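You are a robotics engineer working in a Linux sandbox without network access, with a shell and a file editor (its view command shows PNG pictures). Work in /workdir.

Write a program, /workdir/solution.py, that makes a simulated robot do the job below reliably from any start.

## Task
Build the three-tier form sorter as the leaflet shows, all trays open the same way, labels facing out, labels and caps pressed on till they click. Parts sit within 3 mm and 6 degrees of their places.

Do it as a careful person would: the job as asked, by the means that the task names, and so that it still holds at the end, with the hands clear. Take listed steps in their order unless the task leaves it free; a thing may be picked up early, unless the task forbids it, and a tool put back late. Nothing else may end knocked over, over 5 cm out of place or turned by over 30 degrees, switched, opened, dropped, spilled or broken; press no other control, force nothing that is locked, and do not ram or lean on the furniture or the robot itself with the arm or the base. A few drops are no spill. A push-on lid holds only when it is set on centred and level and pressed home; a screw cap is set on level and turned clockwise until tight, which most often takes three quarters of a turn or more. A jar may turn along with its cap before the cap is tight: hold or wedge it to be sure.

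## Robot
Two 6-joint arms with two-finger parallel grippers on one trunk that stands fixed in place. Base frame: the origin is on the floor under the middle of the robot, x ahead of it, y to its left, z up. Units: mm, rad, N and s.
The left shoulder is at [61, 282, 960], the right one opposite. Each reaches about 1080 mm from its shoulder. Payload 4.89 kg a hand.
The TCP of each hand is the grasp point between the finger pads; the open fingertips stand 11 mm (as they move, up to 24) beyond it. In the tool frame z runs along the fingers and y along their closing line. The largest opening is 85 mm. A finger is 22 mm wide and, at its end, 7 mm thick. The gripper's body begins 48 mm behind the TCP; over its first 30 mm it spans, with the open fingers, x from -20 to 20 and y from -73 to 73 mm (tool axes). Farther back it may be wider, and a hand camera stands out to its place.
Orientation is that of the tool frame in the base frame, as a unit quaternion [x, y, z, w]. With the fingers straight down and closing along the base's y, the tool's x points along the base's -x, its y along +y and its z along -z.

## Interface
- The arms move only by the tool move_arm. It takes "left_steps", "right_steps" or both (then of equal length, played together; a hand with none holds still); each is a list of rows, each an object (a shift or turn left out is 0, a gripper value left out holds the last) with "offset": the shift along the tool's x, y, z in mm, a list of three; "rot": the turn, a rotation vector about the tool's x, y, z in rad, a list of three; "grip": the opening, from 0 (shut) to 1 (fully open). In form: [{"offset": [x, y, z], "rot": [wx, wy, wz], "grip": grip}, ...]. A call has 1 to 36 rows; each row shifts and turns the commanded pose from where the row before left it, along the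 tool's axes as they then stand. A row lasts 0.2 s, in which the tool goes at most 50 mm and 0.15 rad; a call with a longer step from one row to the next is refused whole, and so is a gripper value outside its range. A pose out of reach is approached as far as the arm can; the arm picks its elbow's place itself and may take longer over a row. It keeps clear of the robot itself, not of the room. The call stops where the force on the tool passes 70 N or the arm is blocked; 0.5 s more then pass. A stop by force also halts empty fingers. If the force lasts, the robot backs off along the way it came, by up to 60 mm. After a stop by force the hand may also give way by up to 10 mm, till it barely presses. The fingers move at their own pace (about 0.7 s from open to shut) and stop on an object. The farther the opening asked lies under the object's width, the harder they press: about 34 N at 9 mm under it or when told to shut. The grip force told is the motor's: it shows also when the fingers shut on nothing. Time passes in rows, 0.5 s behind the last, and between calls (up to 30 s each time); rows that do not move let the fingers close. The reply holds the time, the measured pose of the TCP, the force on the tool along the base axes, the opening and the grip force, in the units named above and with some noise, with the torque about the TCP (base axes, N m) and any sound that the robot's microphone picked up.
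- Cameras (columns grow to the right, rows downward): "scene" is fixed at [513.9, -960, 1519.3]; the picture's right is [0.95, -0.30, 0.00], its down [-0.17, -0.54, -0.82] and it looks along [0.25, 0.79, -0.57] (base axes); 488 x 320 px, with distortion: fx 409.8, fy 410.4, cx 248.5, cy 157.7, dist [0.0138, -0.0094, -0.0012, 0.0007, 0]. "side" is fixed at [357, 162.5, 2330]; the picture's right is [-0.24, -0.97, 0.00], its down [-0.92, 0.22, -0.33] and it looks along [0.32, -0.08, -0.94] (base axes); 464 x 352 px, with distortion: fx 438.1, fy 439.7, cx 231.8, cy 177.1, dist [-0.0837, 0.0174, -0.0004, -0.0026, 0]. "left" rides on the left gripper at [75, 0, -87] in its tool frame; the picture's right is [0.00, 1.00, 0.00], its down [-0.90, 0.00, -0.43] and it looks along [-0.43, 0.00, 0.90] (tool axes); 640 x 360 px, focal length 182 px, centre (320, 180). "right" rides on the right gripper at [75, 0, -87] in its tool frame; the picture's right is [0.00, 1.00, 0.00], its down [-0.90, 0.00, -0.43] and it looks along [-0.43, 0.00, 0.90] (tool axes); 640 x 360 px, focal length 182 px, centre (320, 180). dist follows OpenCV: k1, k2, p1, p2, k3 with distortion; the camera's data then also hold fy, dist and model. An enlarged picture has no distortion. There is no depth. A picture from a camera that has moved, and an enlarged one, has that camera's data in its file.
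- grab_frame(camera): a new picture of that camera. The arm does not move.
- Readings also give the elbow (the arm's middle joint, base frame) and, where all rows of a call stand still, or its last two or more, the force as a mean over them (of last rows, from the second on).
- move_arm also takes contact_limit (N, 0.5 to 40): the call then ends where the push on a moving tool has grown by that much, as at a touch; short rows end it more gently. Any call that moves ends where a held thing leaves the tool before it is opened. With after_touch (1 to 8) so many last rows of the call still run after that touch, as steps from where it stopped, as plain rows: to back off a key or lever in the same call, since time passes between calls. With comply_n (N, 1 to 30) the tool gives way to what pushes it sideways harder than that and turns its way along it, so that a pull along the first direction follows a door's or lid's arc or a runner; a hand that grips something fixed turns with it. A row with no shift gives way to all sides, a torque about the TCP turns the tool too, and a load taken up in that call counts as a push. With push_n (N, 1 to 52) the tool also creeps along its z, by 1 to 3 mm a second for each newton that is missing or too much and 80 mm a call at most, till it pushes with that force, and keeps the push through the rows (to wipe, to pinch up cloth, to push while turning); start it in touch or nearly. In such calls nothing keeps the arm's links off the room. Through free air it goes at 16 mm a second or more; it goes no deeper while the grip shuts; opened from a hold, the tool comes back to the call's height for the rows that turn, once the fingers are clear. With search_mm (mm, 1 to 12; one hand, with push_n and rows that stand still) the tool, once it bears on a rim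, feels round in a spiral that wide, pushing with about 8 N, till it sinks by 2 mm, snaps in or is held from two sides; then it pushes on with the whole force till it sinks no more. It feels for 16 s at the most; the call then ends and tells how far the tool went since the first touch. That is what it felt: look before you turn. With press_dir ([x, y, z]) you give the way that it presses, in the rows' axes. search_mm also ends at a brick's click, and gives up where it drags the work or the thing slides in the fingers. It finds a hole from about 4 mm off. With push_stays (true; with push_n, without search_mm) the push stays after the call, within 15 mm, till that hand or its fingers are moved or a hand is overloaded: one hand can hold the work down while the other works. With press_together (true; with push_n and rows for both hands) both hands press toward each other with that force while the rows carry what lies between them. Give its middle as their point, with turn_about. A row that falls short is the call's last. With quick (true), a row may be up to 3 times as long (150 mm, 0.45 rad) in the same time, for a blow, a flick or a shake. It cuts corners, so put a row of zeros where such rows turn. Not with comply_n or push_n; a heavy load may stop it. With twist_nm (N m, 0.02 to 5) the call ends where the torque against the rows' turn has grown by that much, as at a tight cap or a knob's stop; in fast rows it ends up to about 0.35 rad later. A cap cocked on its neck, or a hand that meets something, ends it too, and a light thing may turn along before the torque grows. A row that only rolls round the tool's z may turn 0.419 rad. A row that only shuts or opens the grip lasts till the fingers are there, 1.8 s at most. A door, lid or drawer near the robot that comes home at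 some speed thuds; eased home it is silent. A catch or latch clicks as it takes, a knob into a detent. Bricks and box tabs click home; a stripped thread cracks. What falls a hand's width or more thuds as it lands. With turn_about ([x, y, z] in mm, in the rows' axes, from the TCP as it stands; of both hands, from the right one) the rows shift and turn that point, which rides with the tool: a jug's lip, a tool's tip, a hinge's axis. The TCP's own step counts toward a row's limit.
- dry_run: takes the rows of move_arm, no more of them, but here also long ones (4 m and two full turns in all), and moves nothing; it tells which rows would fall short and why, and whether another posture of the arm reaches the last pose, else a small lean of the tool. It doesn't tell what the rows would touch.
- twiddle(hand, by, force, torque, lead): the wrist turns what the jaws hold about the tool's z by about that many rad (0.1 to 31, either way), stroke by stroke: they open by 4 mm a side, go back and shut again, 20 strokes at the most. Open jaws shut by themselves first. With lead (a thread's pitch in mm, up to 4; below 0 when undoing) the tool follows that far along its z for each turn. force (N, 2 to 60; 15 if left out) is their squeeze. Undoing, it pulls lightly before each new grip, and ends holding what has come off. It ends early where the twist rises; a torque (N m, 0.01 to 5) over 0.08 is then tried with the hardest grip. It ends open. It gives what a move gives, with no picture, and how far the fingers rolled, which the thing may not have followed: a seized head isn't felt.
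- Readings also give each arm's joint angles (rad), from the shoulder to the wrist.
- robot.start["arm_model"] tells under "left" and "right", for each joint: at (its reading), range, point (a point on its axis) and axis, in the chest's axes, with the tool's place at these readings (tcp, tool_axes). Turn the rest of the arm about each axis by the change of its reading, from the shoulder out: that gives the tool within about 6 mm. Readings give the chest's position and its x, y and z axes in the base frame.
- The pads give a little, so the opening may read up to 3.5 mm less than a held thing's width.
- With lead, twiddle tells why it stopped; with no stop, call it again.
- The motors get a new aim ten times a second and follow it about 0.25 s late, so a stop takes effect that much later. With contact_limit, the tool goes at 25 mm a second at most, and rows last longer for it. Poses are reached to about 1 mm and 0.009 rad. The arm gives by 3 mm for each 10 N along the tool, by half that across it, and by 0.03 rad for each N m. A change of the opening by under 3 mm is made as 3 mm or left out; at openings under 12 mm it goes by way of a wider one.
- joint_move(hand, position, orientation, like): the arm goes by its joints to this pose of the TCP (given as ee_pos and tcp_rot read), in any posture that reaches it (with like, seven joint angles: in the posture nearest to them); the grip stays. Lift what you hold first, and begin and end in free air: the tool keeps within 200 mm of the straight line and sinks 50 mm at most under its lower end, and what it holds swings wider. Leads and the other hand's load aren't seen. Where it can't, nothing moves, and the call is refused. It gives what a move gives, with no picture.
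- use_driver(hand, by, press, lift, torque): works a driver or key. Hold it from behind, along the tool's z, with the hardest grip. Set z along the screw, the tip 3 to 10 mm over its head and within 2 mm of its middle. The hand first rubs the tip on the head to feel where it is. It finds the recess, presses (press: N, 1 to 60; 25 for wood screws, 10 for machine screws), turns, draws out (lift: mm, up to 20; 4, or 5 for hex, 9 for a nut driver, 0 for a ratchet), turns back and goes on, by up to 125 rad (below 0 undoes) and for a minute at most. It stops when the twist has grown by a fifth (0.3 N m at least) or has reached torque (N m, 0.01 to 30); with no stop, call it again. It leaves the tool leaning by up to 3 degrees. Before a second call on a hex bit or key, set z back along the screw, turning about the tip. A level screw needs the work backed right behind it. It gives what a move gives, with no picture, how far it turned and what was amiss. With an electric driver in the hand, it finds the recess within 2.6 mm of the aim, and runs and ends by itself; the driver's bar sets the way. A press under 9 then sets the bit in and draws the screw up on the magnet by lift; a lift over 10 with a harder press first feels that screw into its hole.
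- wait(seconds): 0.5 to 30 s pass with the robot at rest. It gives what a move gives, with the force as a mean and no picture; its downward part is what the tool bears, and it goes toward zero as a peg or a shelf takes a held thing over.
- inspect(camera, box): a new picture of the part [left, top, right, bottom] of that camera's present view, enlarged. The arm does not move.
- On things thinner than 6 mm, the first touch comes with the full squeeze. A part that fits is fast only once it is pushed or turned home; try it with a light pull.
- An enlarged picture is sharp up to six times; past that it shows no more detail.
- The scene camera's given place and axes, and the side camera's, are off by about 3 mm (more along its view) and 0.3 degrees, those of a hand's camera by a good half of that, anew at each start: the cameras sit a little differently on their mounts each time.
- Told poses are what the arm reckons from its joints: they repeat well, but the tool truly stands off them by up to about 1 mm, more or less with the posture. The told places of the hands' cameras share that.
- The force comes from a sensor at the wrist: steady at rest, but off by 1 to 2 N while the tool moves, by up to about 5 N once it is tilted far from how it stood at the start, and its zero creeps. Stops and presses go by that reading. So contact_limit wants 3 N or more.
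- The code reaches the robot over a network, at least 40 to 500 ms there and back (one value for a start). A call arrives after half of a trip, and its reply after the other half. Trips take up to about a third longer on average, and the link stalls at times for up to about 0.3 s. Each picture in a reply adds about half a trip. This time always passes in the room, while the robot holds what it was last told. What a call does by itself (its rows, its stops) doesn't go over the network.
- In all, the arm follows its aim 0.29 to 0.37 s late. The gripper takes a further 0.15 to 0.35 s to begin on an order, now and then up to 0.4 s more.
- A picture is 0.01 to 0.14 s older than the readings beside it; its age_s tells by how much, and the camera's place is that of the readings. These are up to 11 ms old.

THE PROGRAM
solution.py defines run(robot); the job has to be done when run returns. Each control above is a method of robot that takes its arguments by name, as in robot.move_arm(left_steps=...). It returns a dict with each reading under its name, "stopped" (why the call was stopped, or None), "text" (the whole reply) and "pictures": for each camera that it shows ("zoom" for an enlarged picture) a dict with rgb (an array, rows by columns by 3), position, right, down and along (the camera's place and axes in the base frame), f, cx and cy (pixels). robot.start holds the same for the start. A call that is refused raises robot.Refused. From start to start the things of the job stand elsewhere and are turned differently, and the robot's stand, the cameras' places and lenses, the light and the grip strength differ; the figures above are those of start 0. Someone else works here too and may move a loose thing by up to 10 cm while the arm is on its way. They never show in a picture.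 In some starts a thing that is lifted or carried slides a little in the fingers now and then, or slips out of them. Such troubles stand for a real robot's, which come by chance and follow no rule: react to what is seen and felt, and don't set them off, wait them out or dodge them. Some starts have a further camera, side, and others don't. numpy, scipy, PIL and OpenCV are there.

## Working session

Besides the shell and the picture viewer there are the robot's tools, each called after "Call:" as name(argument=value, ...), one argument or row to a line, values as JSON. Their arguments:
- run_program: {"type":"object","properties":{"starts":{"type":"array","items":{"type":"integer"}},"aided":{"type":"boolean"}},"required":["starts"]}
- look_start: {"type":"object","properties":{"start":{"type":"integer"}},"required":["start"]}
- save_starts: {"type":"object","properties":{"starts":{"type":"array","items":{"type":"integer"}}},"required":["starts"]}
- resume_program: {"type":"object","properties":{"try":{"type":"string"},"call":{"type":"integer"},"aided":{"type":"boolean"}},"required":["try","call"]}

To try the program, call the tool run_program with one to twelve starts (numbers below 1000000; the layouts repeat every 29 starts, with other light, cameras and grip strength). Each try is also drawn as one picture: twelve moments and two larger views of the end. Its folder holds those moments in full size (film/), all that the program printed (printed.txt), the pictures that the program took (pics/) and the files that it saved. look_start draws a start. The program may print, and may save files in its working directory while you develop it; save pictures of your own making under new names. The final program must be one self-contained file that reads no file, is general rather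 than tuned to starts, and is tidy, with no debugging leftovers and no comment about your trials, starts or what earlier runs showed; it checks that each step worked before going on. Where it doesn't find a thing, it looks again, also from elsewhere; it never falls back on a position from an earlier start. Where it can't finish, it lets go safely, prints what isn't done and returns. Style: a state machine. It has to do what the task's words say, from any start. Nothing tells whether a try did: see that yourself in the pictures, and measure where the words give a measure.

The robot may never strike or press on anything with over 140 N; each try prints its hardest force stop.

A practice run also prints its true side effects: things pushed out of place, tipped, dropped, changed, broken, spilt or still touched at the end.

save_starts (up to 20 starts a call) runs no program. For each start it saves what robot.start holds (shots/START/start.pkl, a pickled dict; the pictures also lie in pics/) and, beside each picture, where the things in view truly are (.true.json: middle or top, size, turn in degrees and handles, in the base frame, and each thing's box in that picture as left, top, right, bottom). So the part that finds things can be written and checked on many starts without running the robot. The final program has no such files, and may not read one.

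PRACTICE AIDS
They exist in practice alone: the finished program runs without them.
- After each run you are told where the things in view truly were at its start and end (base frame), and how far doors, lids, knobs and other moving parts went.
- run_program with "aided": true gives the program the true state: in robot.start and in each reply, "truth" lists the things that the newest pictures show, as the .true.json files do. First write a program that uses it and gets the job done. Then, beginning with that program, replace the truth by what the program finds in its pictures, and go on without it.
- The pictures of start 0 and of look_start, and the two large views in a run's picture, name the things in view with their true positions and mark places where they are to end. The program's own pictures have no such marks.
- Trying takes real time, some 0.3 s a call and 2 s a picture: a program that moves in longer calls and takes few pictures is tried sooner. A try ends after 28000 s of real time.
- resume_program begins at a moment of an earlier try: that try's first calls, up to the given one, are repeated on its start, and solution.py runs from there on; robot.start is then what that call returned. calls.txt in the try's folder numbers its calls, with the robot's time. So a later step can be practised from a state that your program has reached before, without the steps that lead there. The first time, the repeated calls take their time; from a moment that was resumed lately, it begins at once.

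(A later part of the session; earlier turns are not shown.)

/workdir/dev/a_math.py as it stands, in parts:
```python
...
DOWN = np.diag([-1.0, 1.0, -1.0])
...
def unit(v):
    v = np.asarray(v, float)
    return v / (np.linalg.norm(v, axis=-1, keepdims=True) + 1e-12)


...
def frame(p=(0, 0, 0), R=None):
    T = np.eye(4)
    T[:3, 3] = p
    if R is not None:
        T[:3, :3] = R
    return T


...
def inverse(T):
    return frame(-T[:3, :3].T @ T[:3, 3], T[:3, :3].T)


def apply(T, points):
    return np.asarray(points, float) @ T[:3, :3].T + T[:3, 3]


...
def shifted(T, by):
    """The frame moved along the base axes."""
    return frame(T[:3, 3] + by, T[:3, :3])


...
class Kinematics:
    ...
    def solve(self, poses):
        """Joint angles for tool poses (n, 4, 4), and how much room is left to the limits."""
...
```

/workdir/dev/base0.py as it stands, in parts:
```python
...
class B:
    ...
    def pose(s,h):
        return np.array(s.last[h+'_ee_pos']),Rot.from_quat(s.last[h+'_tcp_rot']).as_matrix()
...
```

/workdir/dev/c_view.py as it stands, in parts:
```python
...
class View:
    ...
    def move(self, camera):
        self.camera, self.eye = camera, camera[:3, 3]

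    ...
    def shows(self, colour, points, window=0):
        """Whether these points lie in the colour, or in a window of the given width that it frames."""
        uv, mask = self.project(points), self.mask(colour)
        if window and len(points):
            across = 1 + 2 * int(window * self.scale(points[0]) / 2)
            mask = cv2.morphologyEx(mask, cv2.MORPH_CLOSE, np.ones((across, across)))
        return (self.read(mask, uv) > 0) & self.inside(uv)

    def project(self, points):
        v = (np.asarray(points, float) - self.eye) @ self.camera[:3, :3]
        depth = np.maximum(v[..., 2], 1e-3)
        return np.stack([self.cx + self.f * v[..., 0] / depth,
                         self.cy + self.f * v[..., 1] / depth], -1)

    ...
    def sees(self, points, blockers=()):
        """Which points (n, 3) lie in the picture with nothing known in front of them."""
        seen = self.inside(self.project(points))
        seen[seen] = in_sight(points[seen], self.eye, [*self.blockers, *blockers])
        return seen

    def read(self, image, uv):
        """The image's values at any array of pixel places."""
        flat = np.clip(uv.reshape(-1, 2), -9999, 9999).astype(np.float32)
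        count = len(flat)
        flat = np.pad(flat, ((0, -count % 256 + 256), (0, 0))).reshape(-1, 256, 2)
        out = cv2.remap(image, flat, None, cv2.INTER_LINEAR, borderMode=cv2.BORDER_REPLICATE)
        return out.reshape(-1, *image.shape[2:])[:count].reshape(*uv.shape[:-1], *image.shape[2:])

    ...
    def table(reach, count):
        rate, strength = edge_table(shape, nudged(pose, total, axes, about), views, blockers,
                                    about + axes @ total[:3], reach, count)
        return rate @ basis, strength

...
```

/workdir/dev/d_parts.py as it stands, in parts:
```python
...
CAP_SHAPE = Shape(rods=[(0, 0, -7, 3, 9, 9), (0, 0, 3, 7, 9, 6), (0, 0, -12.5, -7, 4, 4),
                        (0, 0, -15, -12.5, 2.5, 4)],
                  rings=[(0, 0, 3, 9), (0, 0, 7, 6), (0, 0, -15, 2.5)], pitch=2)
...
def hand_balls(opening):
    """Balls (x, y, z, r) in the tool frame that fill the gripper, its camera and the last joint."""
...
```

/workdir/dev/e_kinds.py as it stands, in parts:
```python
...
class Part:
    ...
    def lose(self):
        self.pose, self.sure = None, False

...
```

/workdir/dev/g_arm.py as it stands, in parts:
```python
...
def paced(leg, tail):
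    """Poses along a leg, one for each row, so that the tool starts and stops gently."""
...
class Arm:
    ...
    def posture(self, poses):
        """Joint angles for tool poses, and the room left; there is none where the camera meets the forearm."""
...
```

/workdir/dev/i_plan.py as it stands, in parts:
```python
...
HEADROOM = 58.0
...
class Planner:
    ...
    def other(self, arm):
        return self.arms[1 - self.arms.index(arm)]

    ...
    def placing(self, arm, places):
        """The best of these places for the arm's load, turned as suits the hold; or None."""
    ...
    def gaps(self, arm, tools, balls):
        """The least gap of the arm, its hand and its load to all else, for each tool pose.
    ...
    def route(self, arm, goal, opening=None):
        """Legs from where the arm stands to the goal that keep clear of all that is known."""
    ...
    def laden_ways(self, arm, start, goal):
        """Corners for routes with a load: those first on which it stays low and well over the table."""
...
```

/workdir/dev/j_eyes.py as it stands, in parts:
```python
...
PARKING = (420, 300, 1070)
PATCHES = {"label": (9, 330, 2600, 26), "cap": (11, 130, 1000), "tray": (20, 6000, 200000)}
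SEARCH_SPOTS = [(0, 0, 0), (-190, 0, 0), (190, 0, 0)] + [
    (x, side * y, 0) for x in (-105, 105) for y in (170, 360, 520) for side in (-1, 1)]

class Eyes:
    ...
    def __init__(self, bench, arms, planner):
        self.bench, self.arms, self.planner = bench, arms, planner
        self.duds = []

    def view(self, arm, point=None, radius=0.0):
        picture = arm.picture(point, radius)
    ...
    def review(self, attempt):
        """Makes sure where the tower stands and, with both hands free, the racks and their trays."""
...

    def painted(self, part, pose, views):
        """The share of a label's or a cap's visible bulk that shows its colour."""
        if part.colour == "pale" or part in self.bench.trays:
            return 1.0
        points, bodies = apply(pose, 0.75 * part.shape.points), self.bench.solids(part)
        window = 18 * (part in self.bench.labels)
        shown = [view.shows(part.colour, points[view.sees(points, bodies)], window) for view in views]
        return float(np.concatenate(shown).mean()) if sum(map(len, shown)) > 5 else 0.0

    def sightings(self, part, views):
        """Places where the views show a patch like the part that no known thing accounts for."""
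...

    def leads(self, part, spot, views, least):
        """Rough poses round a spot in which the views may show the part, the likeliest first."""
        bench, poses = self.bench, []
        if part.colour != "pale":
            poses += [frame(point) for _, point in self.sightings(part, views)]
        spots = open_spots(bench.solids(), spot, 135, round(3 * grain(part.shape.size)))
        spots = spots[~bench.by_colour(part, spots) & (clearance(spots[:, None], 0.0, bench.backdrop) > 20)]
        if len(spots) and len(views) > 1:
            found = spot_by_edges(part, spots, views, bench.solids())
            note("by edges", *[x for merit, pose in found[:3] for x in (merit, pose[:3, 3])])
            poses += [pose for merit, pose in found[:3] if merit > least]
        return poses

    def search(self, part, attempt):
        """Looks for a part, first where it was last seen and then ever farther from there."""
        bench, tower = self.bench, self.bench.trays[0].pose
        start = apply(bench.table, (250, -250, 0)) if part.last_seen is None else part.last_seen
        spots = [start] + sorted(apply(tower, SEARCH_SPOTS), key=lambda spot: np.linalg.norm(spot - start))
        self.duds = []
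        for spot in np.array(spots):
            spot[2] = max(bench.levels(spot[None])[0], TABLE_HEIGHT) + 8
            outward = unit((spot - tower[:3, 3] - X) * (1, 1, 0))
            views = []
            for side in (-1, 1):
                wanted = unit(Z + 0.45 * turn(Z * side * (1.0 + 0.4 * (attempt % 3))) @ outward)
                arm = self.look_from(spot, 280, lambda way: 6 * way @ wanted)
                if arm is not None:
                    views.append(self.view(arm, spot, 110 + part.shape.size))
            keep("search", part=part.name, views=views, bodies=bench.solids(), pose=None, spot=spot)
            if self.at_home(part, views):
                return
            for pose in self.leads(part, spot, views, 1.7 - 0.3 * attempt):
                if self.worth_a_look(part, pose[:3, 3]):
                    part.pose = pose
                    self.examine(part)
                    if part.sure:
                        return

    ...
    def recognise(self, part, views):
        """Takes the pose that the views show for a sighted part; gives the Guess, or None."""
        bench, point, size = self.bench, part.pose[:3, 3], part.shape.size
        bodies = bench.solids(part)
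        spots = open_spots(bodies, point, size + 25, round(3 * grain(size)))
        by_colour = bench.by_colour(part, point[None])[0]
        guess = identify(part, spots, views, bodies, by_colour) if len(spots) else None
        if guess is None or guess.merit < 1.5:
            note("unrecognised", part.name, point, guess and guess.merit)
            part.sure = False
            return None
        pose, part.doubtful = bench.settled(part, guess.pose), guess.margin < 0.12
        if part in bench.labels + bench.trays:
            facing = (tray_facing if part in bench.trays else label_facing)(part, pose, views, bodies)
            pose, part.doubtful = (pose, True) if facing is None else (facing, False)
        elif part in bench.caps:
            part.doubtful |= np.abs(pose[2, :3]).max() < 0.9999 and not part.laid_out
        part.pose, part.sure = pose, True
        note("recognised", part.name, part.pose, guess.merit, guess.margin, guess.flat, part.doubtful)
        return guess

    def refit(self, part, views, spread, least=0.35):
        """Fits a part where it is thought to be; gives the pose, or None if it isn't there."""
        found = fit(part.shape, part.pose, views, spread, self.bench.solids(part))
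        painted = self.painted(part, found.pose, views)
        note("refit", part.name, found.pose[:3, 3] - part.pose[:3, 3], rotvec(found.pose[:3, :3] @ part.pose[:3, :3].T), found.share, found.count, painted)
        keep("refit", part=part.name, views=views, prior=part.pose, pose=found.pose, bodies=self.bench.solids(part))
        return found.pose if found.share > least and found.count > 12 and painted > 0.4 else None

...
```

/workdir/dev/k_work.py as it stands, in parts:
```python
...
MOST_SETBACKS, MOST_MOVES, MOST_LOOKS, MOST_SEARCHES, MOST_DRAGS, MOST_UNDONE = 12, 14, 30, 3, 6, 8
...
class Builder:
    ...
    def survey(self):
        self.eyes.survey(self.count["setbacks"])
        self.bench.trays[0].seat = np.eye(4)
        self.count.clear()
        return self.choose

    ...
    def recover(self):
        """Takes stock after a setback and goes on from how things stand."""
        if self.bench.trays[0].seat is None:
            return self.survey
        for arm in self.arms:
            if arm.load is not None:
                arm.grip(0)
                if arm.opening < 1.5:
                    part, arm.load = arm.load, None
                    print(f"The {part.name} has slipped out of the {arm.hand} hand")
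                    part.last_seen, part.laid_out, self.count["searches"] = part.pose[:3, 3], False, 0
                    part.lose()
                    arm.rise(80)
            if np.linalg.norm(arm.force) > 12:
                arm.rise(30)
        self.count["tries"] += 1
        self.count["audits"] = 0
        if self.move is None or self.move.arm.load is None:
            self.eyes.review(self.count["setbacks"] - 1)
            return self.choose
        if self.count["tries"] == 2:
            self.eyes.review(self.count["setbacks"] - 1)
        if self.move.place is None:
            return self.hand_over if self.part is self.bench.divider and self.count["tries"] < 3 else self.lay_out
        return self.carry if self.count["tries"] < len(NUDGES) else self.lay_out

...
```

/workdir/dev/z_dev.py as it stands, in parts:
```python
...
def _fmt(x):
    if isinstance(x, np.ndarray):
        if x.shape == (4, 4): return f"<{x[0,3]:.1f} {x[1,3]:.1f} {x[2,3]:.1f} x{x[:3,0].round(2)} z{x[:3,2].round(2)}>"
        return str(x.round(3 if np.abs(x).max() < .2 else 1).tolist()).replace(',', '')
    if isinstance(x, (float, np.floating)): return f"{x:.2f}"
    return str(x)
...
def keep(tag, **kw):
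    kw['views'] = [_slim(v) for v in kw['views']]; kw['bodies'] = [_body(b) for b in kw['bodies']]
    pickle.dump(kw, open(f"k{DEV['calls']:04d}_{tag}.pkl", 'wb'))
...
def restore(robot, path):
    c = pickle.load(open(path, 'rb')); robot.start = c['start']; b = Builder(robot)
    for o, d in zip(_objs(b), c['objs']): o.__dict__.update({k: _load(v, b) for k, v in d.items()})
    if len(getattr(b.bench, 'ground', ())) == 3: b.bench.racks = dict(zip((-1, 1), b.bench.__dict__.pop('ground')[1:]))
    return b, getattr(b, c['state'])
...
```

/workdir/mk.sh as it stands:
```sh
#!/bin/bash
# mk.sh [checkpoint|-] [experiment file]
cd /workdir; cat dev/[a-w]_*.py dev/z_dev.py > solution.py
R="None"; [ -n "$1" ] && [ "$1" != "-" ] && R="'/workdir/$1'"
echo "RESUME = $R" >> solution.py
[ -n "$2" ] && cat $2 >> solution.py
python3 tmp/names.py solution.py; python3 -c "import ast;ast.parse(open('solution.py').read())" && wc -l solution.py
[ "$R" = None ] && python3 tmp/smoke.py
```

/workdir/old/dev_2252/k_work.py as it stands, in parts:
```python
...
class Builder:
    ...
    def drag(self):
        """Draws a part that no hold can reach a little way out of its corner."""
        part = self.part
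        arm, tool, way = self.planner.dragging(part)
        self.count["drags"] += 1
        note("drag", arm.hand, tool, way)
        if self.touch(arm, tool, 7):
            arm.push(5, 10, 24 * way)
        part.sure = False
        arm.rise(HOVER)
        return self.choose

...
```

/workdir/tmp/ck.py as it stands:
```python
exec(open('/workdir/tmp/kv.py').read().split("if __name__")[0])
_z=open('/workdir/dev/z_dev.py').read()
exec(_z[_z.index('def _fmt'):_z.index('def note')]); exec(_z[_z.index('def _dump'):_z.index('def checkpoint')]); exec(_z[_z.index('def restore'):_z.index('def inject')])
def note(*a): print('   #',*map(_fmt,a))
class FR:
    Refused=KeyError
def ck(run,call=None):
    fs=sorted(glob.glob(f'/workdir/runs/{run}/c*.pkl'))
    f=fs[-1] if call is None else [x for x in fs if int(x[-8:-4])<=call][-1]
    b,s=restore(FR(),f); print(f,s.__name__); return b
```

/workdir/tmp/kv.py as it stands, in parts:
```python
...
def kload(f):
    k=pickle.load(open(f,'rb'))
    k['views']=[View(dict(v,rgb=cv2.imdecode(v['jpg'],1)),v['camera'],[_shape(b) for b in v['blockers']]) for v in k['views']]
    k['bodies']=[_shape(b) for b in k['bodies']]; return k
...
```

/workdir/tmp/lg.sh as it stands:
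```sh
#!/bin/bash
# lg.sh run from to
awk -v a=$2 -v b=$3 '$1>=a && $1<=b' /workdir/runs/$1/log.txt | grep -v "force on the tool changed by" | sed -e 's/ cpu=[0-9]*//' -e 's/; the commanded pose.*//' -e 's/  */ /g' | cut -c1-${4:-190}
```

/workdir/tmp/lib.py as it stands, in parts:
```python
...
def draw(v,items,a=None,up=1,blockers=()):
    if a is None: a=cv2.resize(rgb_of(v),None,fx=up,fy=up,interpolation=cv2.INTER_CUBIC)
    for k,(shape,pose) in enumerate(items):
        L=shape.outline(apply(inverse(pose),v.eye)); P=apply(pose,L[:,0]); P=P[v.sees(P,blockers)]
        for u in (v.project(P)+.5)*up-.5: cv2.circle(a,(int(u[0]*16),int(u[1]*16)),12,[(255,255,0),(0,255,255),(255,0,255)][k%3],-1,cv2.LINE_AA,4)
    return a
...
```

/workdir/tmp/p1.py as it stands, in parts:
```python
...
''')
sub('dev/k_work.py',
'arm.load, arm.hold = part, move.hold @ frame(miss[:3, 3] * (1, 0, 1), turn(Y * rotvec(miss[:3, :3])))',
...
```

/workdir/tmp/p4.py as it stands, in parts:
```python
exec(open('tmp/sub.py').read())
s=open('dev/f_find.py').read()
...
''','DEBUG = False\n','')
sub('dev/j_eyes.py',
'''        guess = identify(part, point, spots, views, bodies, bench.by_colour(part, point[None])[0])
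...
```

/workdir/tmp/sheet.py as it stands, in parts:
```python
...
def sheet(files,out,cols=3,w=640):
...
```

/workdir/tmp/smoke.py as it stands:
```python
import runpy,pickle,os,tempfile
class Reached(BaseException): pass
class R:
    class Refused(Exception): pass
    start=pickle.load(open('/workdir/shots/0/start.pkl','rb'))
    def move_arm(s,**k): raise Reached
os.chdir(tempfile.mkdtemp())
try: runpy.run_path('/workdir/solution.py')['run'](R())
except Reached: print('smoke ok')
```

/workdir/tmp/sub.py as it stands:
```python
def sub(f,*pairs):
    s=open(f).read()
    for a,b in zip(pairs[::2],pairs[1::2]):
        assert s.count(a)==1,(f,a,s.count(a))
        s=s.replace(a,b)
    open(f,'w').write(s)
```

```bash
cd /workdir; tmp/lg.sh 033_start77 455 474 150 | grep -v refit; ls runs/033_start77/k04[5-7]*; cat tmp/kv.py | head -40; grep -n "def blobs" -A48 dev/c_view.py
```

```text
 455 == check t=789
 456 == press t=789
 460 touch left True [0.1 -0.2 1.1] [1.2 1.0 0.4]
 461 reply {'heard': 'snap'}
 461 pushed 18 [-0.0 0.2 -0.4] [-1.0 2.5 18.3] True None
 463 == tick t=803
 463 == choose t=803
 463 == search t=803
 467 at home cap [0.0 0.0 0.0] 0.00 0
 473 at home cap [0.0 0.0 0.0] 0.00 0
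 473 unrecognised cap [894.2 163.3 758.4] 0.08
 473 sighting cap 2 [912.2 132.9 770.6]
 473 sighting cap 1 [870.3 169.9 763.9]
 473 sighting cap 1 [796.2 150.9 762.9]
runs/033_start77/k0451_hand.pkl
runs/033_start77/k0451_refit.pkl
runs/033_start77/k0456_refit.pkl
runs/033_start77/k0467_search.pkl
runs/033_start77/k0473_examine.pkl
exec(open('/workdir/tmp/fake.py').read())
def note(*a): pass
def keep(*a,**k): pass
def _shape(b):
    s=Shape.__new__(Shape); s.__dict__.update(b[0]); return (s,b[1])
def kload(f):
    k=pickle.load(open(f,'rb'))
    k['views']=[View(dict(v,rgb=cv2.imdecode(v['jpg'],1)),v['camera'],[_shape(b) for b in v['blockers']]) for v in k['views']]
    k['bodies']=[_shape(b) for b in k['bodies']]; return k
def shape_of(name):
    return {'label':LABEL_SHAPE,'cap':CAP_SHAPE,'riser':RISER_SHAPE,'divider':DIVIDER_SHAPE,'tray':TOP_TRAY if 'red' in name else PLAIN_TRAY}[name.split()[-1]]
def kims(f,crop=False):
    k=kload(f); out=[]
    for v in k['views']:
        a=draw(v,[(shape_of(k['part']),k['pose'])] if k['pose'] is not None else [],blockers=k['bodies'])
        cv2.putText(a,f.split('/')[-2][4:]+' '+os.path.basename(f)[:-4],(135 if crop else 3,14),0,.5,(255,255,255),1)
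        out.append(a[:,130:510] if crop else a)
    return out
if __name__=='__main__':
    a=sys.argv[1:]; crop=a[0]=='-c'; a=a[crop:]
    sheet([i for f in a for i in kims(f,crop)],'tmp/a.png',5 if crop else 3,320 if crop else 533)
124:    def blobs(self, colour, level, width, least, most, window=0, known=()):
125-        """Middles of the patches of a colour that are as wide and as large (mm, mm2) as asked.
126-
127-        A window of the given width is taken as part of a patch. What lies within the outline of a
128-        known set of points is left out.
129-        """
130-        mask = self.mask(colour).copy()
131-        for points in known:
132-            points = points[(points - self.eye) @ self.camera[:3, 2] > 20]
133-            if len(points) > 2:
134-                hull = cv2.convexHull(np.clip(self.project(points), -9999, 9999).astype(np.int32))
135-                cv2.fillConvexPoly(mask, hull, 0)
136-                cv2.polylines(mask, [hull], True, 0, 1 + int(4 * self.scale(points.mean(0))))
137-        scale = self.scale(self.on_level((self.width / 2, self.height / 3), level))
138-        for operation, across in ((cv2.MORPH_CLOSE, window), (cv2.MORPH_OPEN, width)):
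139-            disc = cv2.getStructuringElement(cv2.MORPH_ELLIPSE, (1 + 2 * int(0.4 * across * scale),) * 2)
140-            mask = cv2.morphologyEx(mask, operation, disc)
141-        _, _, stats, middles = cv2.connectedComponentsWithStats(mask)
142-        found = []
143-        for pixels, uv in zip(stats[1:, cv2.CC_STAT_AREA], middles[1:]):
144-            point = self.on_level(uv, level)
145-            area = pixels * (self.rays(uv) @ self.camera[:3, 2]) / self.scale(point) ** 2
146-            if least < area < most and self.sees(point[None])[0]:
147-                found.append(uv)
148-        return found
149-
150-
151-# ------------------------------------------------- fitting shapes to edges
152-
153-Fit = collections.namedtuple("Fit", "pose share count")
154-EDGE = 0.022
155-CHANCE = np.random.default_rng(1).uniform(-1, 1, (1500, 6))
156-
157-
158-def nudged(pose, step, axes, about):
159-    """The pose shifted by step[:3] and turned by step[3:] round a point, in the given axes."""
160-    R = turn(axes @ step[3:])
161-    return frame(about + axes @ step[:3] + R @ (pose[:3, 3] - about), R @ pose[:3, :3])
162-
163-
164-def edge_table(shape, pose, views, blockers, about, reach, count):
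165-    """For each line point that is seen: how a change of pose moves it, and the edges near it."""
166-    rates, strengths = [np.zeros((0, 6))], [np.zeros((0, 2 * count + 1))]
167-    for view in views:
168-        lines = shape.outline(apply(inverse(pose), view.eye))
169-        points, along = apply(pose, lines[:, 0]), lines[:, 1] @ pose[:3, :3].T
170-        seen = view.sees(points, blockers)
171-        seen &= np.linalg.norm(np.cross(along, unit(points - view.eye)), axis=1) > 0.2
172-        if not seen.any():
```

```bash
cd /workdir; cat > tmp/t50.py <<'E'
exec(open('tmp/ck.py').read())
b=ck('033_start77',463)
k=kload('runs/033_start77/k0467_search.pkl'); print(k['spot'], b.bench.table[:3,3], b.part.last_seen)
for c in b.bench.caps: print(c.pose is not None and c.pose[:3,3], c.seat is not None)
print(b.eyes.sightings(b.part,k['views']))
ks=kload(sorted(glob.glob('runs/033_start77/k*survey.pkl'))[0])
ims=[]
for v in k['views']+ks['views']:
    uv=v.project(np.array([[995,372,749.]]))[0]
    if 0<uv[0]<640 and 0<uv[1]<360:
        a=draw(v,[]); cv2.circle(a,tuple(uv.astype(int)),22,(255,255,0),1); ims.append(a)
ims=[draw(v,[]) for v in k['views']]+ims
sheet(ims[:6],'tmp/a.png',3,533)
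E
python3 tmp/t50.py
```

```text
/workdir/runs/033_start77/c0463.pkl search
[849.61 407.63 756.  ] [605.43 663.32 740.  ] None
[700.04 145.65 935.  ] True
[893.72 -21.71 935.  ] True
[879.49 159.73 935.  ] True
False False
[(1, array([894.27, 163.32, 758.45])), (1, array([869.14, 174.53, 757.28]))]
```

View /workdir/tmp/a.png

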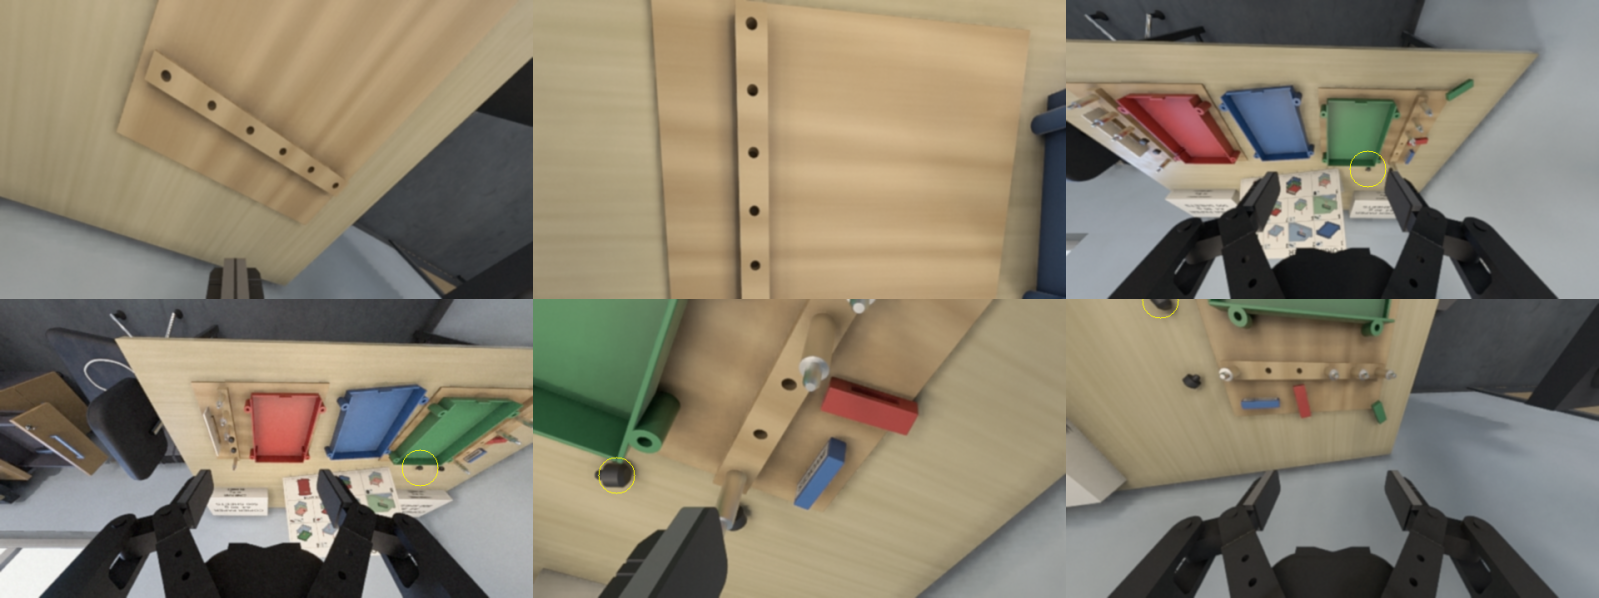

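```bash
cd /workdir; grep -n "def mask" -B2 -A32 dev/c_view.py; python3 tmp/kv.py -c runs/033_start77/k0576_examine.pkl runs/033_start77/k0481_examine.pkl
```

```text
48-        return float(np.median(g[wood])), float(np.median((r - b)[wood]))
49-
50:    def mask(self, colour):
51-        """The pixels that have a colour, as ones among zeros."""
52-        if colour not in self.masks:
53-            r, g, b = cv2.split(self.tone)
54-            plain = (r - b < 0.45 * self.warmth) & (b - r < 0.38) & (np.abs(2 * g - r - b) < 0.24)
55-            brightest = np.maximum(np.maximum(r, g), b)
56-            self.masks[colour] = {
57-                "red": lambda: (r - g > 0.4) & (r - g > 1.6 * (g - b)),
58-                "green": lambda: (g - r > 0.13) & (g - b > 0.08),
59-                "blue": lambda: (b - r > 0.25) & (b - g > 0.08),
60-                "black": lambda: (plain & (g < self.light - 0.3)
61-                                  | (brightest < self.light - 0.95) & (g - r < 0.15) & (r - g < 0.3)),
62-                "pale": lambda: plain & (g >= self.light - 0.3),
63-                "wood": lambda: ((r - b > 0.6 * self.warmth) & (r - g < 0.4) & (g - r < 0.15)
64-                                 & (g > self.light - 0.8)),
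65-            }[colour]().astype(np.uint8)
66-        return self.masks[colour]
67-
68-    def shows(self, colour, points, window=0):
69-        """Whether these points lie in the colour, or in a window of the given width that it frames."""
70-        uv, mask = self.project(points), self.mask(colour)
71-        if window and len(points):
72-            across = 1 + 2 * int(window * self.scale(points[0]) / 2)
73-            mask = cv2.morphologyEx(mask, cv2.MORPH_CLOSE, np.ones((across, across)))
74-        return (self.read(mask, uv) > 0) & self.inside(uv)
75-
76-    def project(self, points):
77-        v = (np.asarray(points, float) - self.eye) @ self.camera[:3, :3]
78-        depth = np.maximum(v[..., 2], 1e-3)
79-        return np.stack([self.cx + self.f * v[..., 0] / depth,
80-                         self.cy + self.f * v[..., 1] / depth], -1)
81-
82-    def rays(self, uv):
```

View /workdir/tmp/a.png

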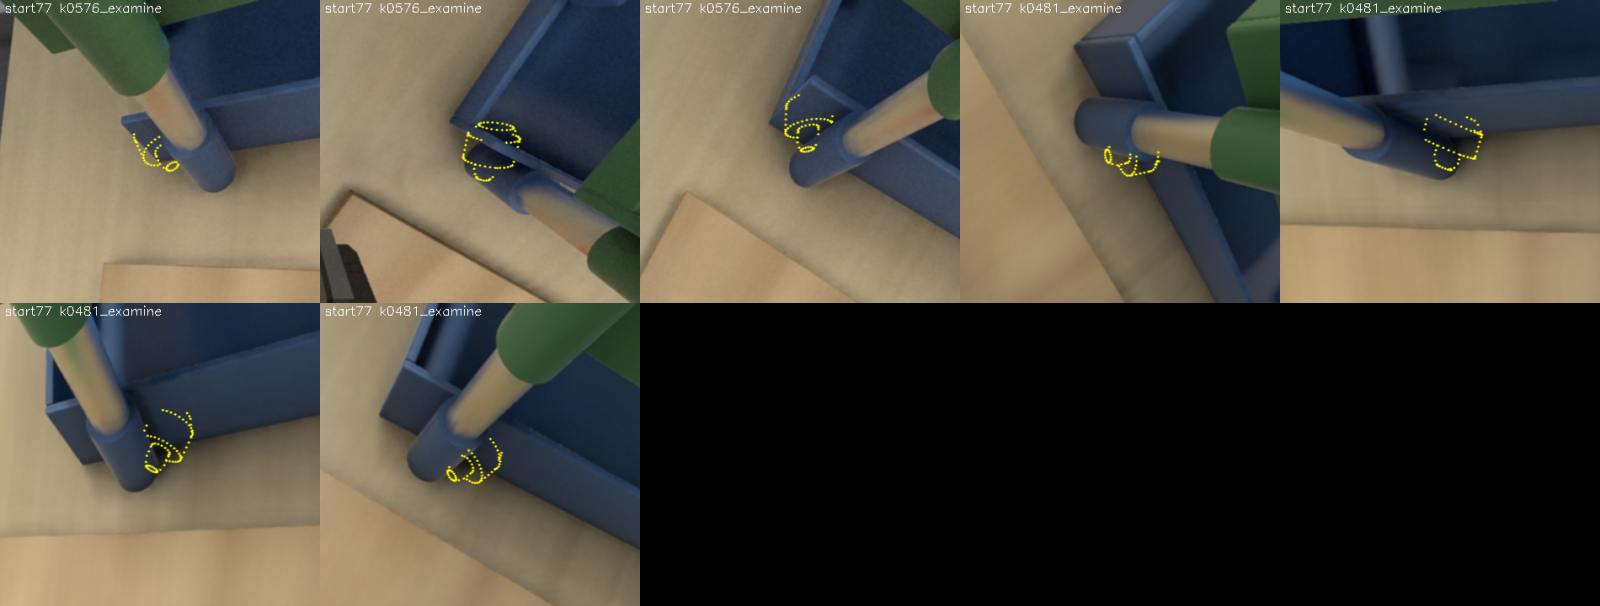

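```bash
cd /workdir; cat > tmp/t51.py <<'E'
exec(open('tmp/ck.py').read())
import re
rows=[]
for d in sorted(glob.glob('runs/02[6-9]_*')+glob.glob('runs/03[0-3]_*')):
    if not os.path.exists(d+'/log.txt'): continue
    last={}
    for l in open(d+'/log.txt'):
        m=re.match(r'\s*(\d+) recognised cap <.*> (\S+) (\S+) (\w+) (\w+)',l)
        if m: last[int(m[1])]=(float(m[2]),float(m[3]),m[5])
    for c,(mer,mar,dbt) in last.items():
        f=f'{d}/k{c:04d}_examine.pkl'
        if mer>2.2 and np.random.rand()>0.1: continue
        if not os.path.exists(f): continue
        k=kload(f)
        if k['part']!='cap' or k['pose'] is None: continue
        P=apply(k['pose'],0.75*CAP_SHAPE.points); T=[]
        for v in k['views']:
            p=P[v.sees(P,k['bodies'])]
            if len(p): T.append(v.read(v.tone,v.project(p))-v.light)
        T=np.concatenate(T)
        print(d[5:],c,k['pose'][:3,3].round().astype(int),mer,mar,dbt[0],'b-r %.2f g %.2f'%(np.median(T[:,2]-T[:,0]),np.median(T[:,1])))
E
timeout 550 python3 tmp/t51.py | sort -k1,1 | awk '{print}' | sed 's/_start/ /' | column -c 200
```

```text
bash: column: command not found
```

```bash
cd /workdir; timeout 550 python3 tmp/t51.py | sed 's/_start/ /' | paste - - 
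```

```text
027 36 415 [1016  350  749] 2.58 0.56 F b-r -0.02 g -1.07	027 41 458 [728  51 749] 2.13 0.36 F b-r -0.02 g -1.14
027 41 478 [728  51 749] 1.81 0.27 F b-r -0.04 g -1.08	027 43 451 [958 223 749] 2.48 0.39 F b-r -0.05 g -1.01
027 43 598 [709  78 755] 1.73 0.04 T b-r 0.37 g -1.11	027 43 679 [706  77 749] 1.75 1.75 F b-r 0.32 g -1.11
027 43 777 [913  77 782] 1.54 0.13 F b-r 0.56 g -1.43	027 46 444 [619  51 750] 2.12 0.12 F b-r 0.01 g -1.01
027 52 455 [943  25 749] 2.17 0.12 F b-r -0.05 g -0.86	029 47 439 [736 308 757] 2.59 0.48 F b-r -0.08 g -1.05
029 50 411 [778 258 757] 2.56 0.66 F b-r -0.07 g -1.00	029 50 467 [ 891 -381  757] 2.51 0.55 F b-r -0.07 g -0.95
029 51 540 [751 306 757] 2.54 0.69 F b-r -0.08 g -1.06	029 57 618 [985 137 756] 1.59 0.25 F b-r 0.29 g -1.08
031 61 127 [1010  351  749] 2.29 0.35 F b-r -0.13 g -1.09	031 63 604 [692 316 757] 2.58 2.58 F b-r -0.06 g -1.06
031 63 633 [680  97 755] 1.8 0.0 T b-r 0.31 g -0.82	031 64 688 [733 297 757] 2.5 0.56 F b-r -0.06 g -0.98
031 65 536 [1015  350  749] 2.58 0.5 F b-r -0.10 g -1.11	031 65 731 [765 189 757] 2.51 0.5 F b-r -0.10 g -1.04
031 66 612 [748 287 757] 2.4 0.34 F b-r -0.09 g -1.04	033 76 599 [738 291 759] 2.4 0.3 F b-r -0.02 g -1.04
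033 82 513 [973 263 749] 2.48 0.54 F b-r -0.09 g -1.07	033 83 392 [937 517 749] 2.52 0.5 F b-r -0.06 g -1.12
033 84 459 [ 775 -237  757] 2.65 0.52 F b-r -0.13 g -0.90	033 86 611 [766 308 757] 2.37 0.3 F b-r -0.01 g -0.99
```

```bash
cd /workdir; cat > tmp/t52.py <<'E'
exec(open('tmp/ck.py').read())
def show(run,call):
    b=ck(run,call); arm=b.move.arm; part=b.part
    print('table',_fmt(b.bench.table),'other',_fmt(b.planner.other(arm).pose))
    place=b.planner.placing(arm,[b.bench.goal(b.todo[0])])
    goal=shifted(place, Z * min(part.kind.entry + 40, HEADROOM)) @ arm.hold
    print(_fmt(arm.pose),_fmt(goal), b.planner.gaps(arm,np.array([arm.pose,goal]),arm.hand_balls()), arm.posture(np.array([arm.pose,goal])))
    try:
        legs=b.planner.route(arm,goal)
        for i,p in enumerate([p for leg in legs for p in paced(leg,leg is legs[-1])]): print(i+1,(p@inverse(arm.hold))[:3,3].round(),end='; ')
    except Setback as e:
        print(e)
        for ways in b.planner.laden_ways(arm,arm.pose,goal)[:40:3]:
            legs=[b.planner.legs(arm,a,c) for a,c in zip(ways,ways[1:])]; T=np.concatenate(legs)
            g=b.planner.gaps(arm,T,arm.hand_balls()); print(len(ways),arm.kinematics.solve(ways)[1].round(2),g.min().round(),g.argmin(),len(g))
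    print()
show('033_start81',198); b=ck('033_start81',199); print(_fmt(b.part.pose))
show('033_start85',199)
E
python3 tmp/t52.py
```

```text
/workdir/runs/033_start81/c0198.pkl carry
table <551.1 682.1 740.0 x[1.   0.04 0.  ] z[0. 0. 1.]> other <419.3 -300.9 1069.4 x[-0.99 -0.1  -0.01] z[ 0.01  0.   -1.  ]>
<740.5 300.2 818.8 x[-0.26 -0.49  0.83] z[-0.39 -0.74 -0.55]> <737.0 90.5 905.3 x[ 0.83  0.06 -0.55] z[-0.55 -0.04 -0.83]> [30.   27.65] (array([[-0.25,  0.96,  1.09,  1.26,  0.91,  0.55],
       [ 0.22,  1.13,  0.39,  0.95,  1.41, -2.9 ]]), array([0.49, 0.16]))
1 [734. 289. 800.]; 2 [732. 290. 805.]; 3 [728. 293. 816.]; 4 [722. 298. 831.]; 5 [716. 302. 846.]; 6 [710. 307. 861.]; 7 [704. 311. 876.]; 8 [698. 315. 891.]; 9 [692. 320. 907.]; 10 [685. 324. 922.]; 11 [681. 327. 934.]; 12 [678. 328. 939.]; 13 [680. 327. 939.]; 14 [684. 324. 938.]; 15 [689. 319. 937.]; 16 [693. 314. 937.]; 17 [698. 309. 936.]; 18 [703. 304. 935.]; 19 [707. 299. 934.]; 20 [711. 293. 933.]; 21 [715. 287. 932.]; 22 [719. 281. 931.]; 23 [723. 274. 930.]; 24 [726. 267. 929.]; 25 [729. 261. 928.]; 26 [732. 254. 927.]; 27 [735. 246. 926.]; 28 [737. 239. 925.]; 29 [739. 232. 924.]; 30 [740. 225. 923.]; 31 [741. 217. 922.]; 32 [742. 210. 921.]; 33 [743. 202. 920.]; 34 [743. 195. 919.]; 35 [743. 188. 918.]; 36 [743. 181. 917.]; 37 [742. 174. 916.]; 38 [741. 167. 915.]; 39 [740. 160. 913.]; 40 [739. 153. 912.]; 41 [738. 147. 911.]; 42 [736. 140. 909.]; 43 [734. 134. 908.]; 44 [733. 128. 906.]; 45 [731. 122. 905.]; 46 [729. 117. 903.]; 47 [726. 111. 901.]; 48 [724. 105. 899.]; 49 [722. 100. 897.]; 50 [720.  95. 895.]; 51 [718.  91. 894.]; 52 [717.  89. 893.]; 53 [717.  89. 892.]; 
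/workdir/runs/033_start81/c0199.pkl recover
<680.9 325.0 938.8 x[ 0.61 -0.45  0.65] z[-0.08  0.79  0.61]>
/workdir/runs/033_start85/c0199.pkl recover
table <627.7 615.7 740.0 x[ 1.   -0.09  0.  ] z[0. 0. 1.]> other <419.3 301.6 1069.9 x[-0.17  0.99 -0.  ] z[ 0. -0. -1.]>
<731.6 305.5 816.0 x[ 0.55 -0.04  0.83] z[ 0.83 -0.07 -0.55]> <703.9 -4.4 903.3 x[ 0.83 -0.07 -0.55] z[-0.55  0.05 -0.83]> [29.01 27.65] (array([[ 0.85,  1.46,  0.44,  2.63,  2.3 , -2.5 ],
       [ 0.33,  1.16,  0.35,  0.96,  1.35, -2.79]]), array([0.28, 0.23]))
the right arm finds no free way
2 [0.28 0.23] -4.0 16 28
4 [0.28 0.28 0.22 0.23] -7.0 9 38
5 [0.28 0.28 0.14 0.22 0.23] -5.0 15 56
4 [ 0.28  0.28 -0.12  0.23] -100.0 38 44
4 [0.28 0.28 0.25 0.23] -44.0 10 45
4 [0.28 0.28 0.25 0.23] -42.0 10 53
5 [0.28 0.28 0.35 0.02 0.23] -43.0 10 127
4 [0.28 0.28 0.23 0.23] -35.0 8 51
4 [0.28 0.28 0.23 0.23] -64.0 16 57
5 [0.28 0.28 0.46 0.22 0.23] 0.0 7 56
4 [0.28 0.28 0.23 0.23] -55.0 17 72
5 [0.28 0.28 0.46 0.02 0.23] -43.0 10 145
5 [ 0.28  0.28 -0.07  0.02  0.23] -100.0 219 457
```

```bash
cd /workdir; cat > tmp/t53.py <<'E'
exec(open('tmp/ck.py').read())
def note(*a): pass
import re
for d in sorted(glob.glob('runs/033_*')):
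    calls=[int(l.split()[0]) for l in open(d+'/log.txt') if '== carry' in l]
    out=[]
    for c in calls:
        b,s=restore(FR(),f'{d}/c{c:04d}.pkl')
        if s.__name__!='carry' or b.part.name=='riser' or 'tray' in b.part.name: continue
        arm=b.move.arm; part=b.part
        o=b.planner.other(arm); o.pose=frame(np.array(PARKING)*(1,o.kinematics.side,1),DOWN)
        place=b.planner.placing(arm,[b.bench.goal(b.todo[0]) if b.move.final else b.move.place])
        if place is None: continue
        goal=shifted(place, Z * min(part.kind.entry + 40, HEADROOM)) @ arm.hold
        try: legs=b.planner.route(arm,goal)
        except Setback: continue
        P=apply(inverse(b.bench.table),np.array([(p@inverse(arm.hold))[:3,3] for leg in legs for p in paced(leg,False)]))
        h=np.exp(-2.5*P[:,0]/P[:,2])
        out.append(f"{part.name[0]}{'F' if b.move.final else 's'}{len(P)}:{h.mean():.2f}")
    print(d[-2:],' '.join(out),flush=True)
E
timeout 570 python3 tmp/t53.py
```

```text
75 bF20:0.03 gF20:0.12 ds14:0.01 dF26:0.08 rF31:0.11 cs16:0.00 cF29:0.01 cF24:0.01 cs8:0.00 cF27:0.04 cs17:0.00 cF27:0.04
76 bs34:0.01 bs19:0.09 bF14:0.03 gF20:0.15 dF24:0.11 rs53:0.14 rs15:0.00 rF32:0.12 cs28:0.09 cF38:0.01 cF53:0.00 cF23:0.08 cF38:0.08 cF34:0.11
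77 bF25:0.02 gs23:0.08 gF56:0.18 dF35:0.08 rs26:0.00 rF62:0.28 cs25:0.00 cF44:0.02 cF13:0.01 cF41:0.06
78 bs21:0.02 bF56:0.09 gs27:0.08 gF57:0.12 dF36:0.03 rF32:0.12 cs27:0.00 cF30:0.01 cF43:0.00 cF39:0.05 cs28:0.00 cF25:0.23
79 bF28:0.01 gs15:0.06 gs44:0.01 gF23:0.07 dF24:0.10 rs25:0.01 rs44:0.01 rF17:0.24 cs25:0.00 cF39:0.01 cF22:0.01 cs21:0.00 cF37:0.10 cs49:0.00 cF46:0.09
80 bs20:0.11 bF13:0.03 gs20:0.01 gF19:0.14 ds26:0.07 dF18:0.30 rs46:0.00 rs27:0.01 rF20:0.21 cF35:0.01 cF13:0.01 cs27:0.00 cF30:0.04 cs26:0.00 cF27:0.05
81 bs37:0.08 bF34:0.03 gs24:0.04 gF53:0.11
82 bs24:0.05 bF55:0.12 gs37:0.04 gF18:0.16 dF36:0.06 rs23:0.01 rF23:0.25 cs12:0.00 cF29:0.02 cF10:0.02 cs13:0.00 cF38:0.12 cs13:0.00 cF39:0.14
83 bs44:0.01 bF36:0.07 gF31:0.11 ds26:0.30 dF40:0.43 rs21:0.00 rF23:0.22 cs12:0.00 cF22:0.05 cF34:0.01 cs27:0.00 cF28:0.05 cF33:0.03
84 bF28:0.01 gs28:0.08 gF57:0.21 dF22:0.09 rs11:0.00 rF63:0.31 cF17:0.01 cF10:0.02 cF17:0.07 cs6:0.00 cF29:0.07
85 bs45:0.01 bF14:0.04 gs37:0.05 gF19:0.10 dF35:0.03 rs22:0.02 rF26:0.31 cs6:0.00 cF38:0.01 cF35:0.01 cs24:0.00 cF39:0.04 cF34:0.03
86 bF25:0.01 gs41:0.02 gF28:0.05 ds20:0.04 dF13:0.15 rs36:0.05 rs44:0.01 rF28:0.15 cs16:0.00 cF30:0.01 cF10:0.01 cs23:0.25 cF29:0.05 cs26:0.00 cF37:0.10
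```

```bash
cd /workdir; cat > tmp/ed1.py <<'E'
exec(open('tmp/sub.py').read())
sub('dev/j_eyes.py',
'''SEARCH_SPOTS = [(0, 0, 0), (-190, 0, 0), (190, 0, 0)] + [
    (x, side * y, 0) for x in (-105, 105) for y in (170, 360, 520) for side in (-1, 1)]''',
'''SEARCH_SPOTS = [(0, 0, 0), (-190, 0, 0), (190, 0, 0)] + [
    (x, side * y, 0) for x in (-115, 60, 220) for y in (170, 360, 520) for side in (-1, 1)]''',
'''        self.duds = []

    def view''','''        self.duds, self.doubted = [], []

    def view''',
'''    def painted(self, part, pose, views):
        """The share of a label's or a cap's visible bulk that shows its colour."""''',
'''    def painted(self, part, pose, views, colour=None):
        """The share of a label's or a cap's visible bulk that shows its colour, or the one given."""''',
'''view.shows(part.colour, points[''','''view.shows(colour or part.colour, points[''',
'''    def leads(self, part, spot, views, least):
        """Rough poses round a spot in which the views may show the part, the likeliest first."""
        bench, poses = self.bench, []
        if part.colour != "pale":
            poses += [frame(point) for _, point in self.sightings(part, views)]
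''','''    def leads(self, part, spot, views, wide, least):
        """Rough poses in which the close views of a spot or the wide ones may show the part, the best first."""
        bench, poses = self.bench, []
        if part.colour != "pale":
            poses += [frame(point) for count, point in self.sightings(part, views + wide)
                      if count > 1 or np.linalg.norm(point - spot) < 150]
''',
'''        self.duds = []
        for spot in np.array(spots):''','''        self.duds, self.doubted = self.doubted, []
        for spot in np.array(spots):''',
'''            views = []
            for side in (-1, 1):
                wanted = unit(Z + 0.45''','''            views, wide = [], []
            for side in (-1, 1):
                wanted = unit(Z + 0.45''',
'''                    views.append(self.view(arm, spot, 110 + part.shape.size))
            keep("search", part=part.name, views=views,''','''                    views.append(self.view(arm, spot, 110 + part.shape.size))
                    wide += [] if part.colour == "pale" else [self.view(arm)]
            keep("search", part=part.name, views=views + wide,''',
'''self.leads(part, spot, views, 1.7''','''self.leads(part, spot, views, wide, 1.7''',
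'''        if guess is None or guess.merit < 1.5:
''','''        if guess is None or guess.merit < 1.5 or self.mere_shade(part, guess.pose, views):
''',
'''    def refit(self, part, views, spread, least=0.35):''','''    def mere_shade(self, part, pose, views):
        """Whether what looks like a cap beside the base tray is only a dark corner of its wall."""
        base = self.bench.trays[0]
        outside = (np.abs(apply(inverse(base.pose), pose[:3, 3])[:2]) > (114, 80)).any()
        return part in self.bench.caps and outside and self.painted(part, pose, views, base.colour) > 0.3

    def doubt(self, part):
        """Forgets where a part seems to lie, so that the next search passes that place by."""
        self.doubted.append(part.pose[:3, 3])
        part.lose()

    def refit(self, part, views, spread, least=0.35):''')
sub('dev/k_work.py',
'''            self.eyes.review(self.count["setbacks"] - 1)
            return self.choose
''','''            part = self.part
            small = part is not None and part.pose is not None and part.seat is None and part.shape.size < 50
            if small and self.count["setbacks"] == MOST_SETBACKS // 2:
                self.eyes.doubt(part)
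            self.eyes.review(self.count["setbacks"] - 1)
            return self.choose
''')
E
python3 tmp/ed1.py; ./mk.sh -; cat > tmp/t54.py <<'E'
exec(open('tmp/ck.py').read())
for run,c in (('033_start77',576),('033_start77',481),('029_start57',618),('027_start43',777),('027_start41',458),('027_start41',478),('027_start52',455),('027_start46',444)):
    b=ck(run,c-1); k=kload(f'runs/{run}/k{c:04d}_examine.pkl'); p=[x for x in b.bench.caps if x.seat is None][0]
    print(k['pose'][:3,3].round(), b.eyes.painted(p,k['pose'],k['views'],'blue'), b.eyes.mere_shade(p,k['pose'],k['views']))
E
python3 tmp/t54.py | grep -v workdir; cat dev/e_kinds.py | tail -32
```

```text
UNDEFINED run experiment
2793 solution.py
smoke ok
[696. -29. 761.] 0.8416289592760181 True
[862. 154. 753.] 0.5152439024390244 True
[985. 137. 756.] 0.7628205128205128 True
[913.  77. 782.] 0.9613259668508287 False
[728.  51. 749.] 0.0 False
[728.  51. 749.] 0.0 False
[943.  25. 749.] 0.0 False
[619.  51. 750.] 0.05128205128205128 False
        DIVIDER_SHAPE, (0, y, 10), X, -Z, range(-50, 51, 10), (8, 14), (0,))]
    for y in (30, 55):
        holds += pinches(DIVIDER_SHAPE, (0, y, 0), Z, X, range(-45, 46, 15), (0.6, 4, 9), (0,))
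    kinds["divider"] = Kind(DIVIDER_SHAPE, flips, holds, [flips[0], side], 33)
    return kinds


class Part:
    """One thing of the kit.

    Its pose is None till it is sighted, and rough till it is sure. A doubtful part has been looked
    at, but it is not clear which way round it lies. A stray one has left the place where it was
    packed. Its homes are the poses in which a hole or a slot would hold it, and its seat is set
    once it is built in.
    """

    def __init__(self, name, kind, colour):
        self.name, self.kind, self.colour = name, kind, colour
        self.shape = kind.shape
        self.pose = self.seat = None
        self.sure = self.doubtful = self.stray = self.laid_out = self.clicked = False
        self.last_seen, self.homes = None, {}

    def lose(self):
        self.pose, self.sure = None, False

    def offsets(self, goal):
        """How each of its points stands off its place at the goal, were it turned the nearest way."""
        poses = goal @ self.kind.turns
        nearest = poses[np.einsum("nij,ij->n", poses[:, :3, :3], self.pose[:3, :3]).argmax()]
        points = self.shape.points * (Z if self.shape.round else 1)
        return apply(self.pose, points) - apply(nearest, points)
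```

```bash
cd /workdir; ./mk.sh runs/033_start77/c0463.pkl
```

```text
UNDEFINED run experiment
2793 solution.py
```

Call:
resume_program(
  try="033_start77",
  call=463,
)

```text
start 77: the program ran to its end; ended at 954 s after 107 calls; force stops 0; side effects: none; picture: runs/034_start77/film.png
truly, at the start (base frame, mm): blue form tray middle [795.0, 63.0, 758.0], turned -85.0 degrees; riser middle [706.0, 450.0, 784.0], turned -91.0 degrees; riser middle [691.0, -333.0, 784.0], turned -90.0 degrees; riser middle [752.0, 449.0, 784.0], turned -91.0 degrees; riser middle [936.0, 446.0, 784.0], turned -91.0 degrees; green form tray middle [818.0, 298.0, 766.0], turned -91.0 degrees; riser middle [737.0, -333.0, 784.0], turned -90.0 degrees; riser middle [798.0, 448.0, 784.0], turned -91.0 degrees; riser middle [921.0, -335.0, 784.0], turned -90.0 degrees; riser middle [783.0, -334.0, 784.0], turned -90.0 degrees; red form tray middle [806.0, -184.0, 766.0], turned -90.0 degrees; divider middle [805.0, -384.0, 768.0], turned 0.0 degrees; blue label clip middle [912.0, 496.0, 758.0], turned -1.0 degrees; green label clip middle [679.0, 534.0, 752.0], turned 124.0 degrees; red label clip middle [843.0, 499.0, 754.0], turned 98.0 degrees; corner cap middle [1000.0, 460.0, 749.0], turned 34.0 degrees
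truly, at the end (base frame, mm): blue form tray middle [796.0, 63.0, 758.0], turned -85.0 degrees; riser middle [700.0, 145.0, 796.0], turned -141.0 degrees; riser middle [715.0, -36.0, 872.0], turned -5.0 degrees; riser middle [700.0, 146.0, 872.0], turned 175.0 degrees; riser middle [878.0, 161.0, 796.0], turned -45.0 degrees; green form tray middle [797.0, 62.0, 834.0], turned -85.0 degrees; riser middle [715.0, -36.0, 796.0], turned -26.0 degrees; riser middle [879.0, 160.0, 872.0], turned -145.0 degrees; riser middle [894.0, -20.0, 796.0], turned -65.0 degrees; riser middle [894.0, -21.0, 872.0], turned 134.0 degrees; red form tray middle [797.0, 62.0, 910.0], turned -85.0 degrees; divider middle [867.0, 69.0, 916.0], turned 95.0 degrees; blue label clip middle [682.0, 53.0, 766.0], turned -85.0 degrees; green label clip middle [682.0, 53.0, 842.0], turned -85.0 degrees; red label clip middle [683.0, 52.0, 918.0], turned -86.0 degrees; corner cap middle [880.0, 160.0, 931.0], turned 116.0 degrees
Done: front right cap on the red tray
The sorter is built.
```

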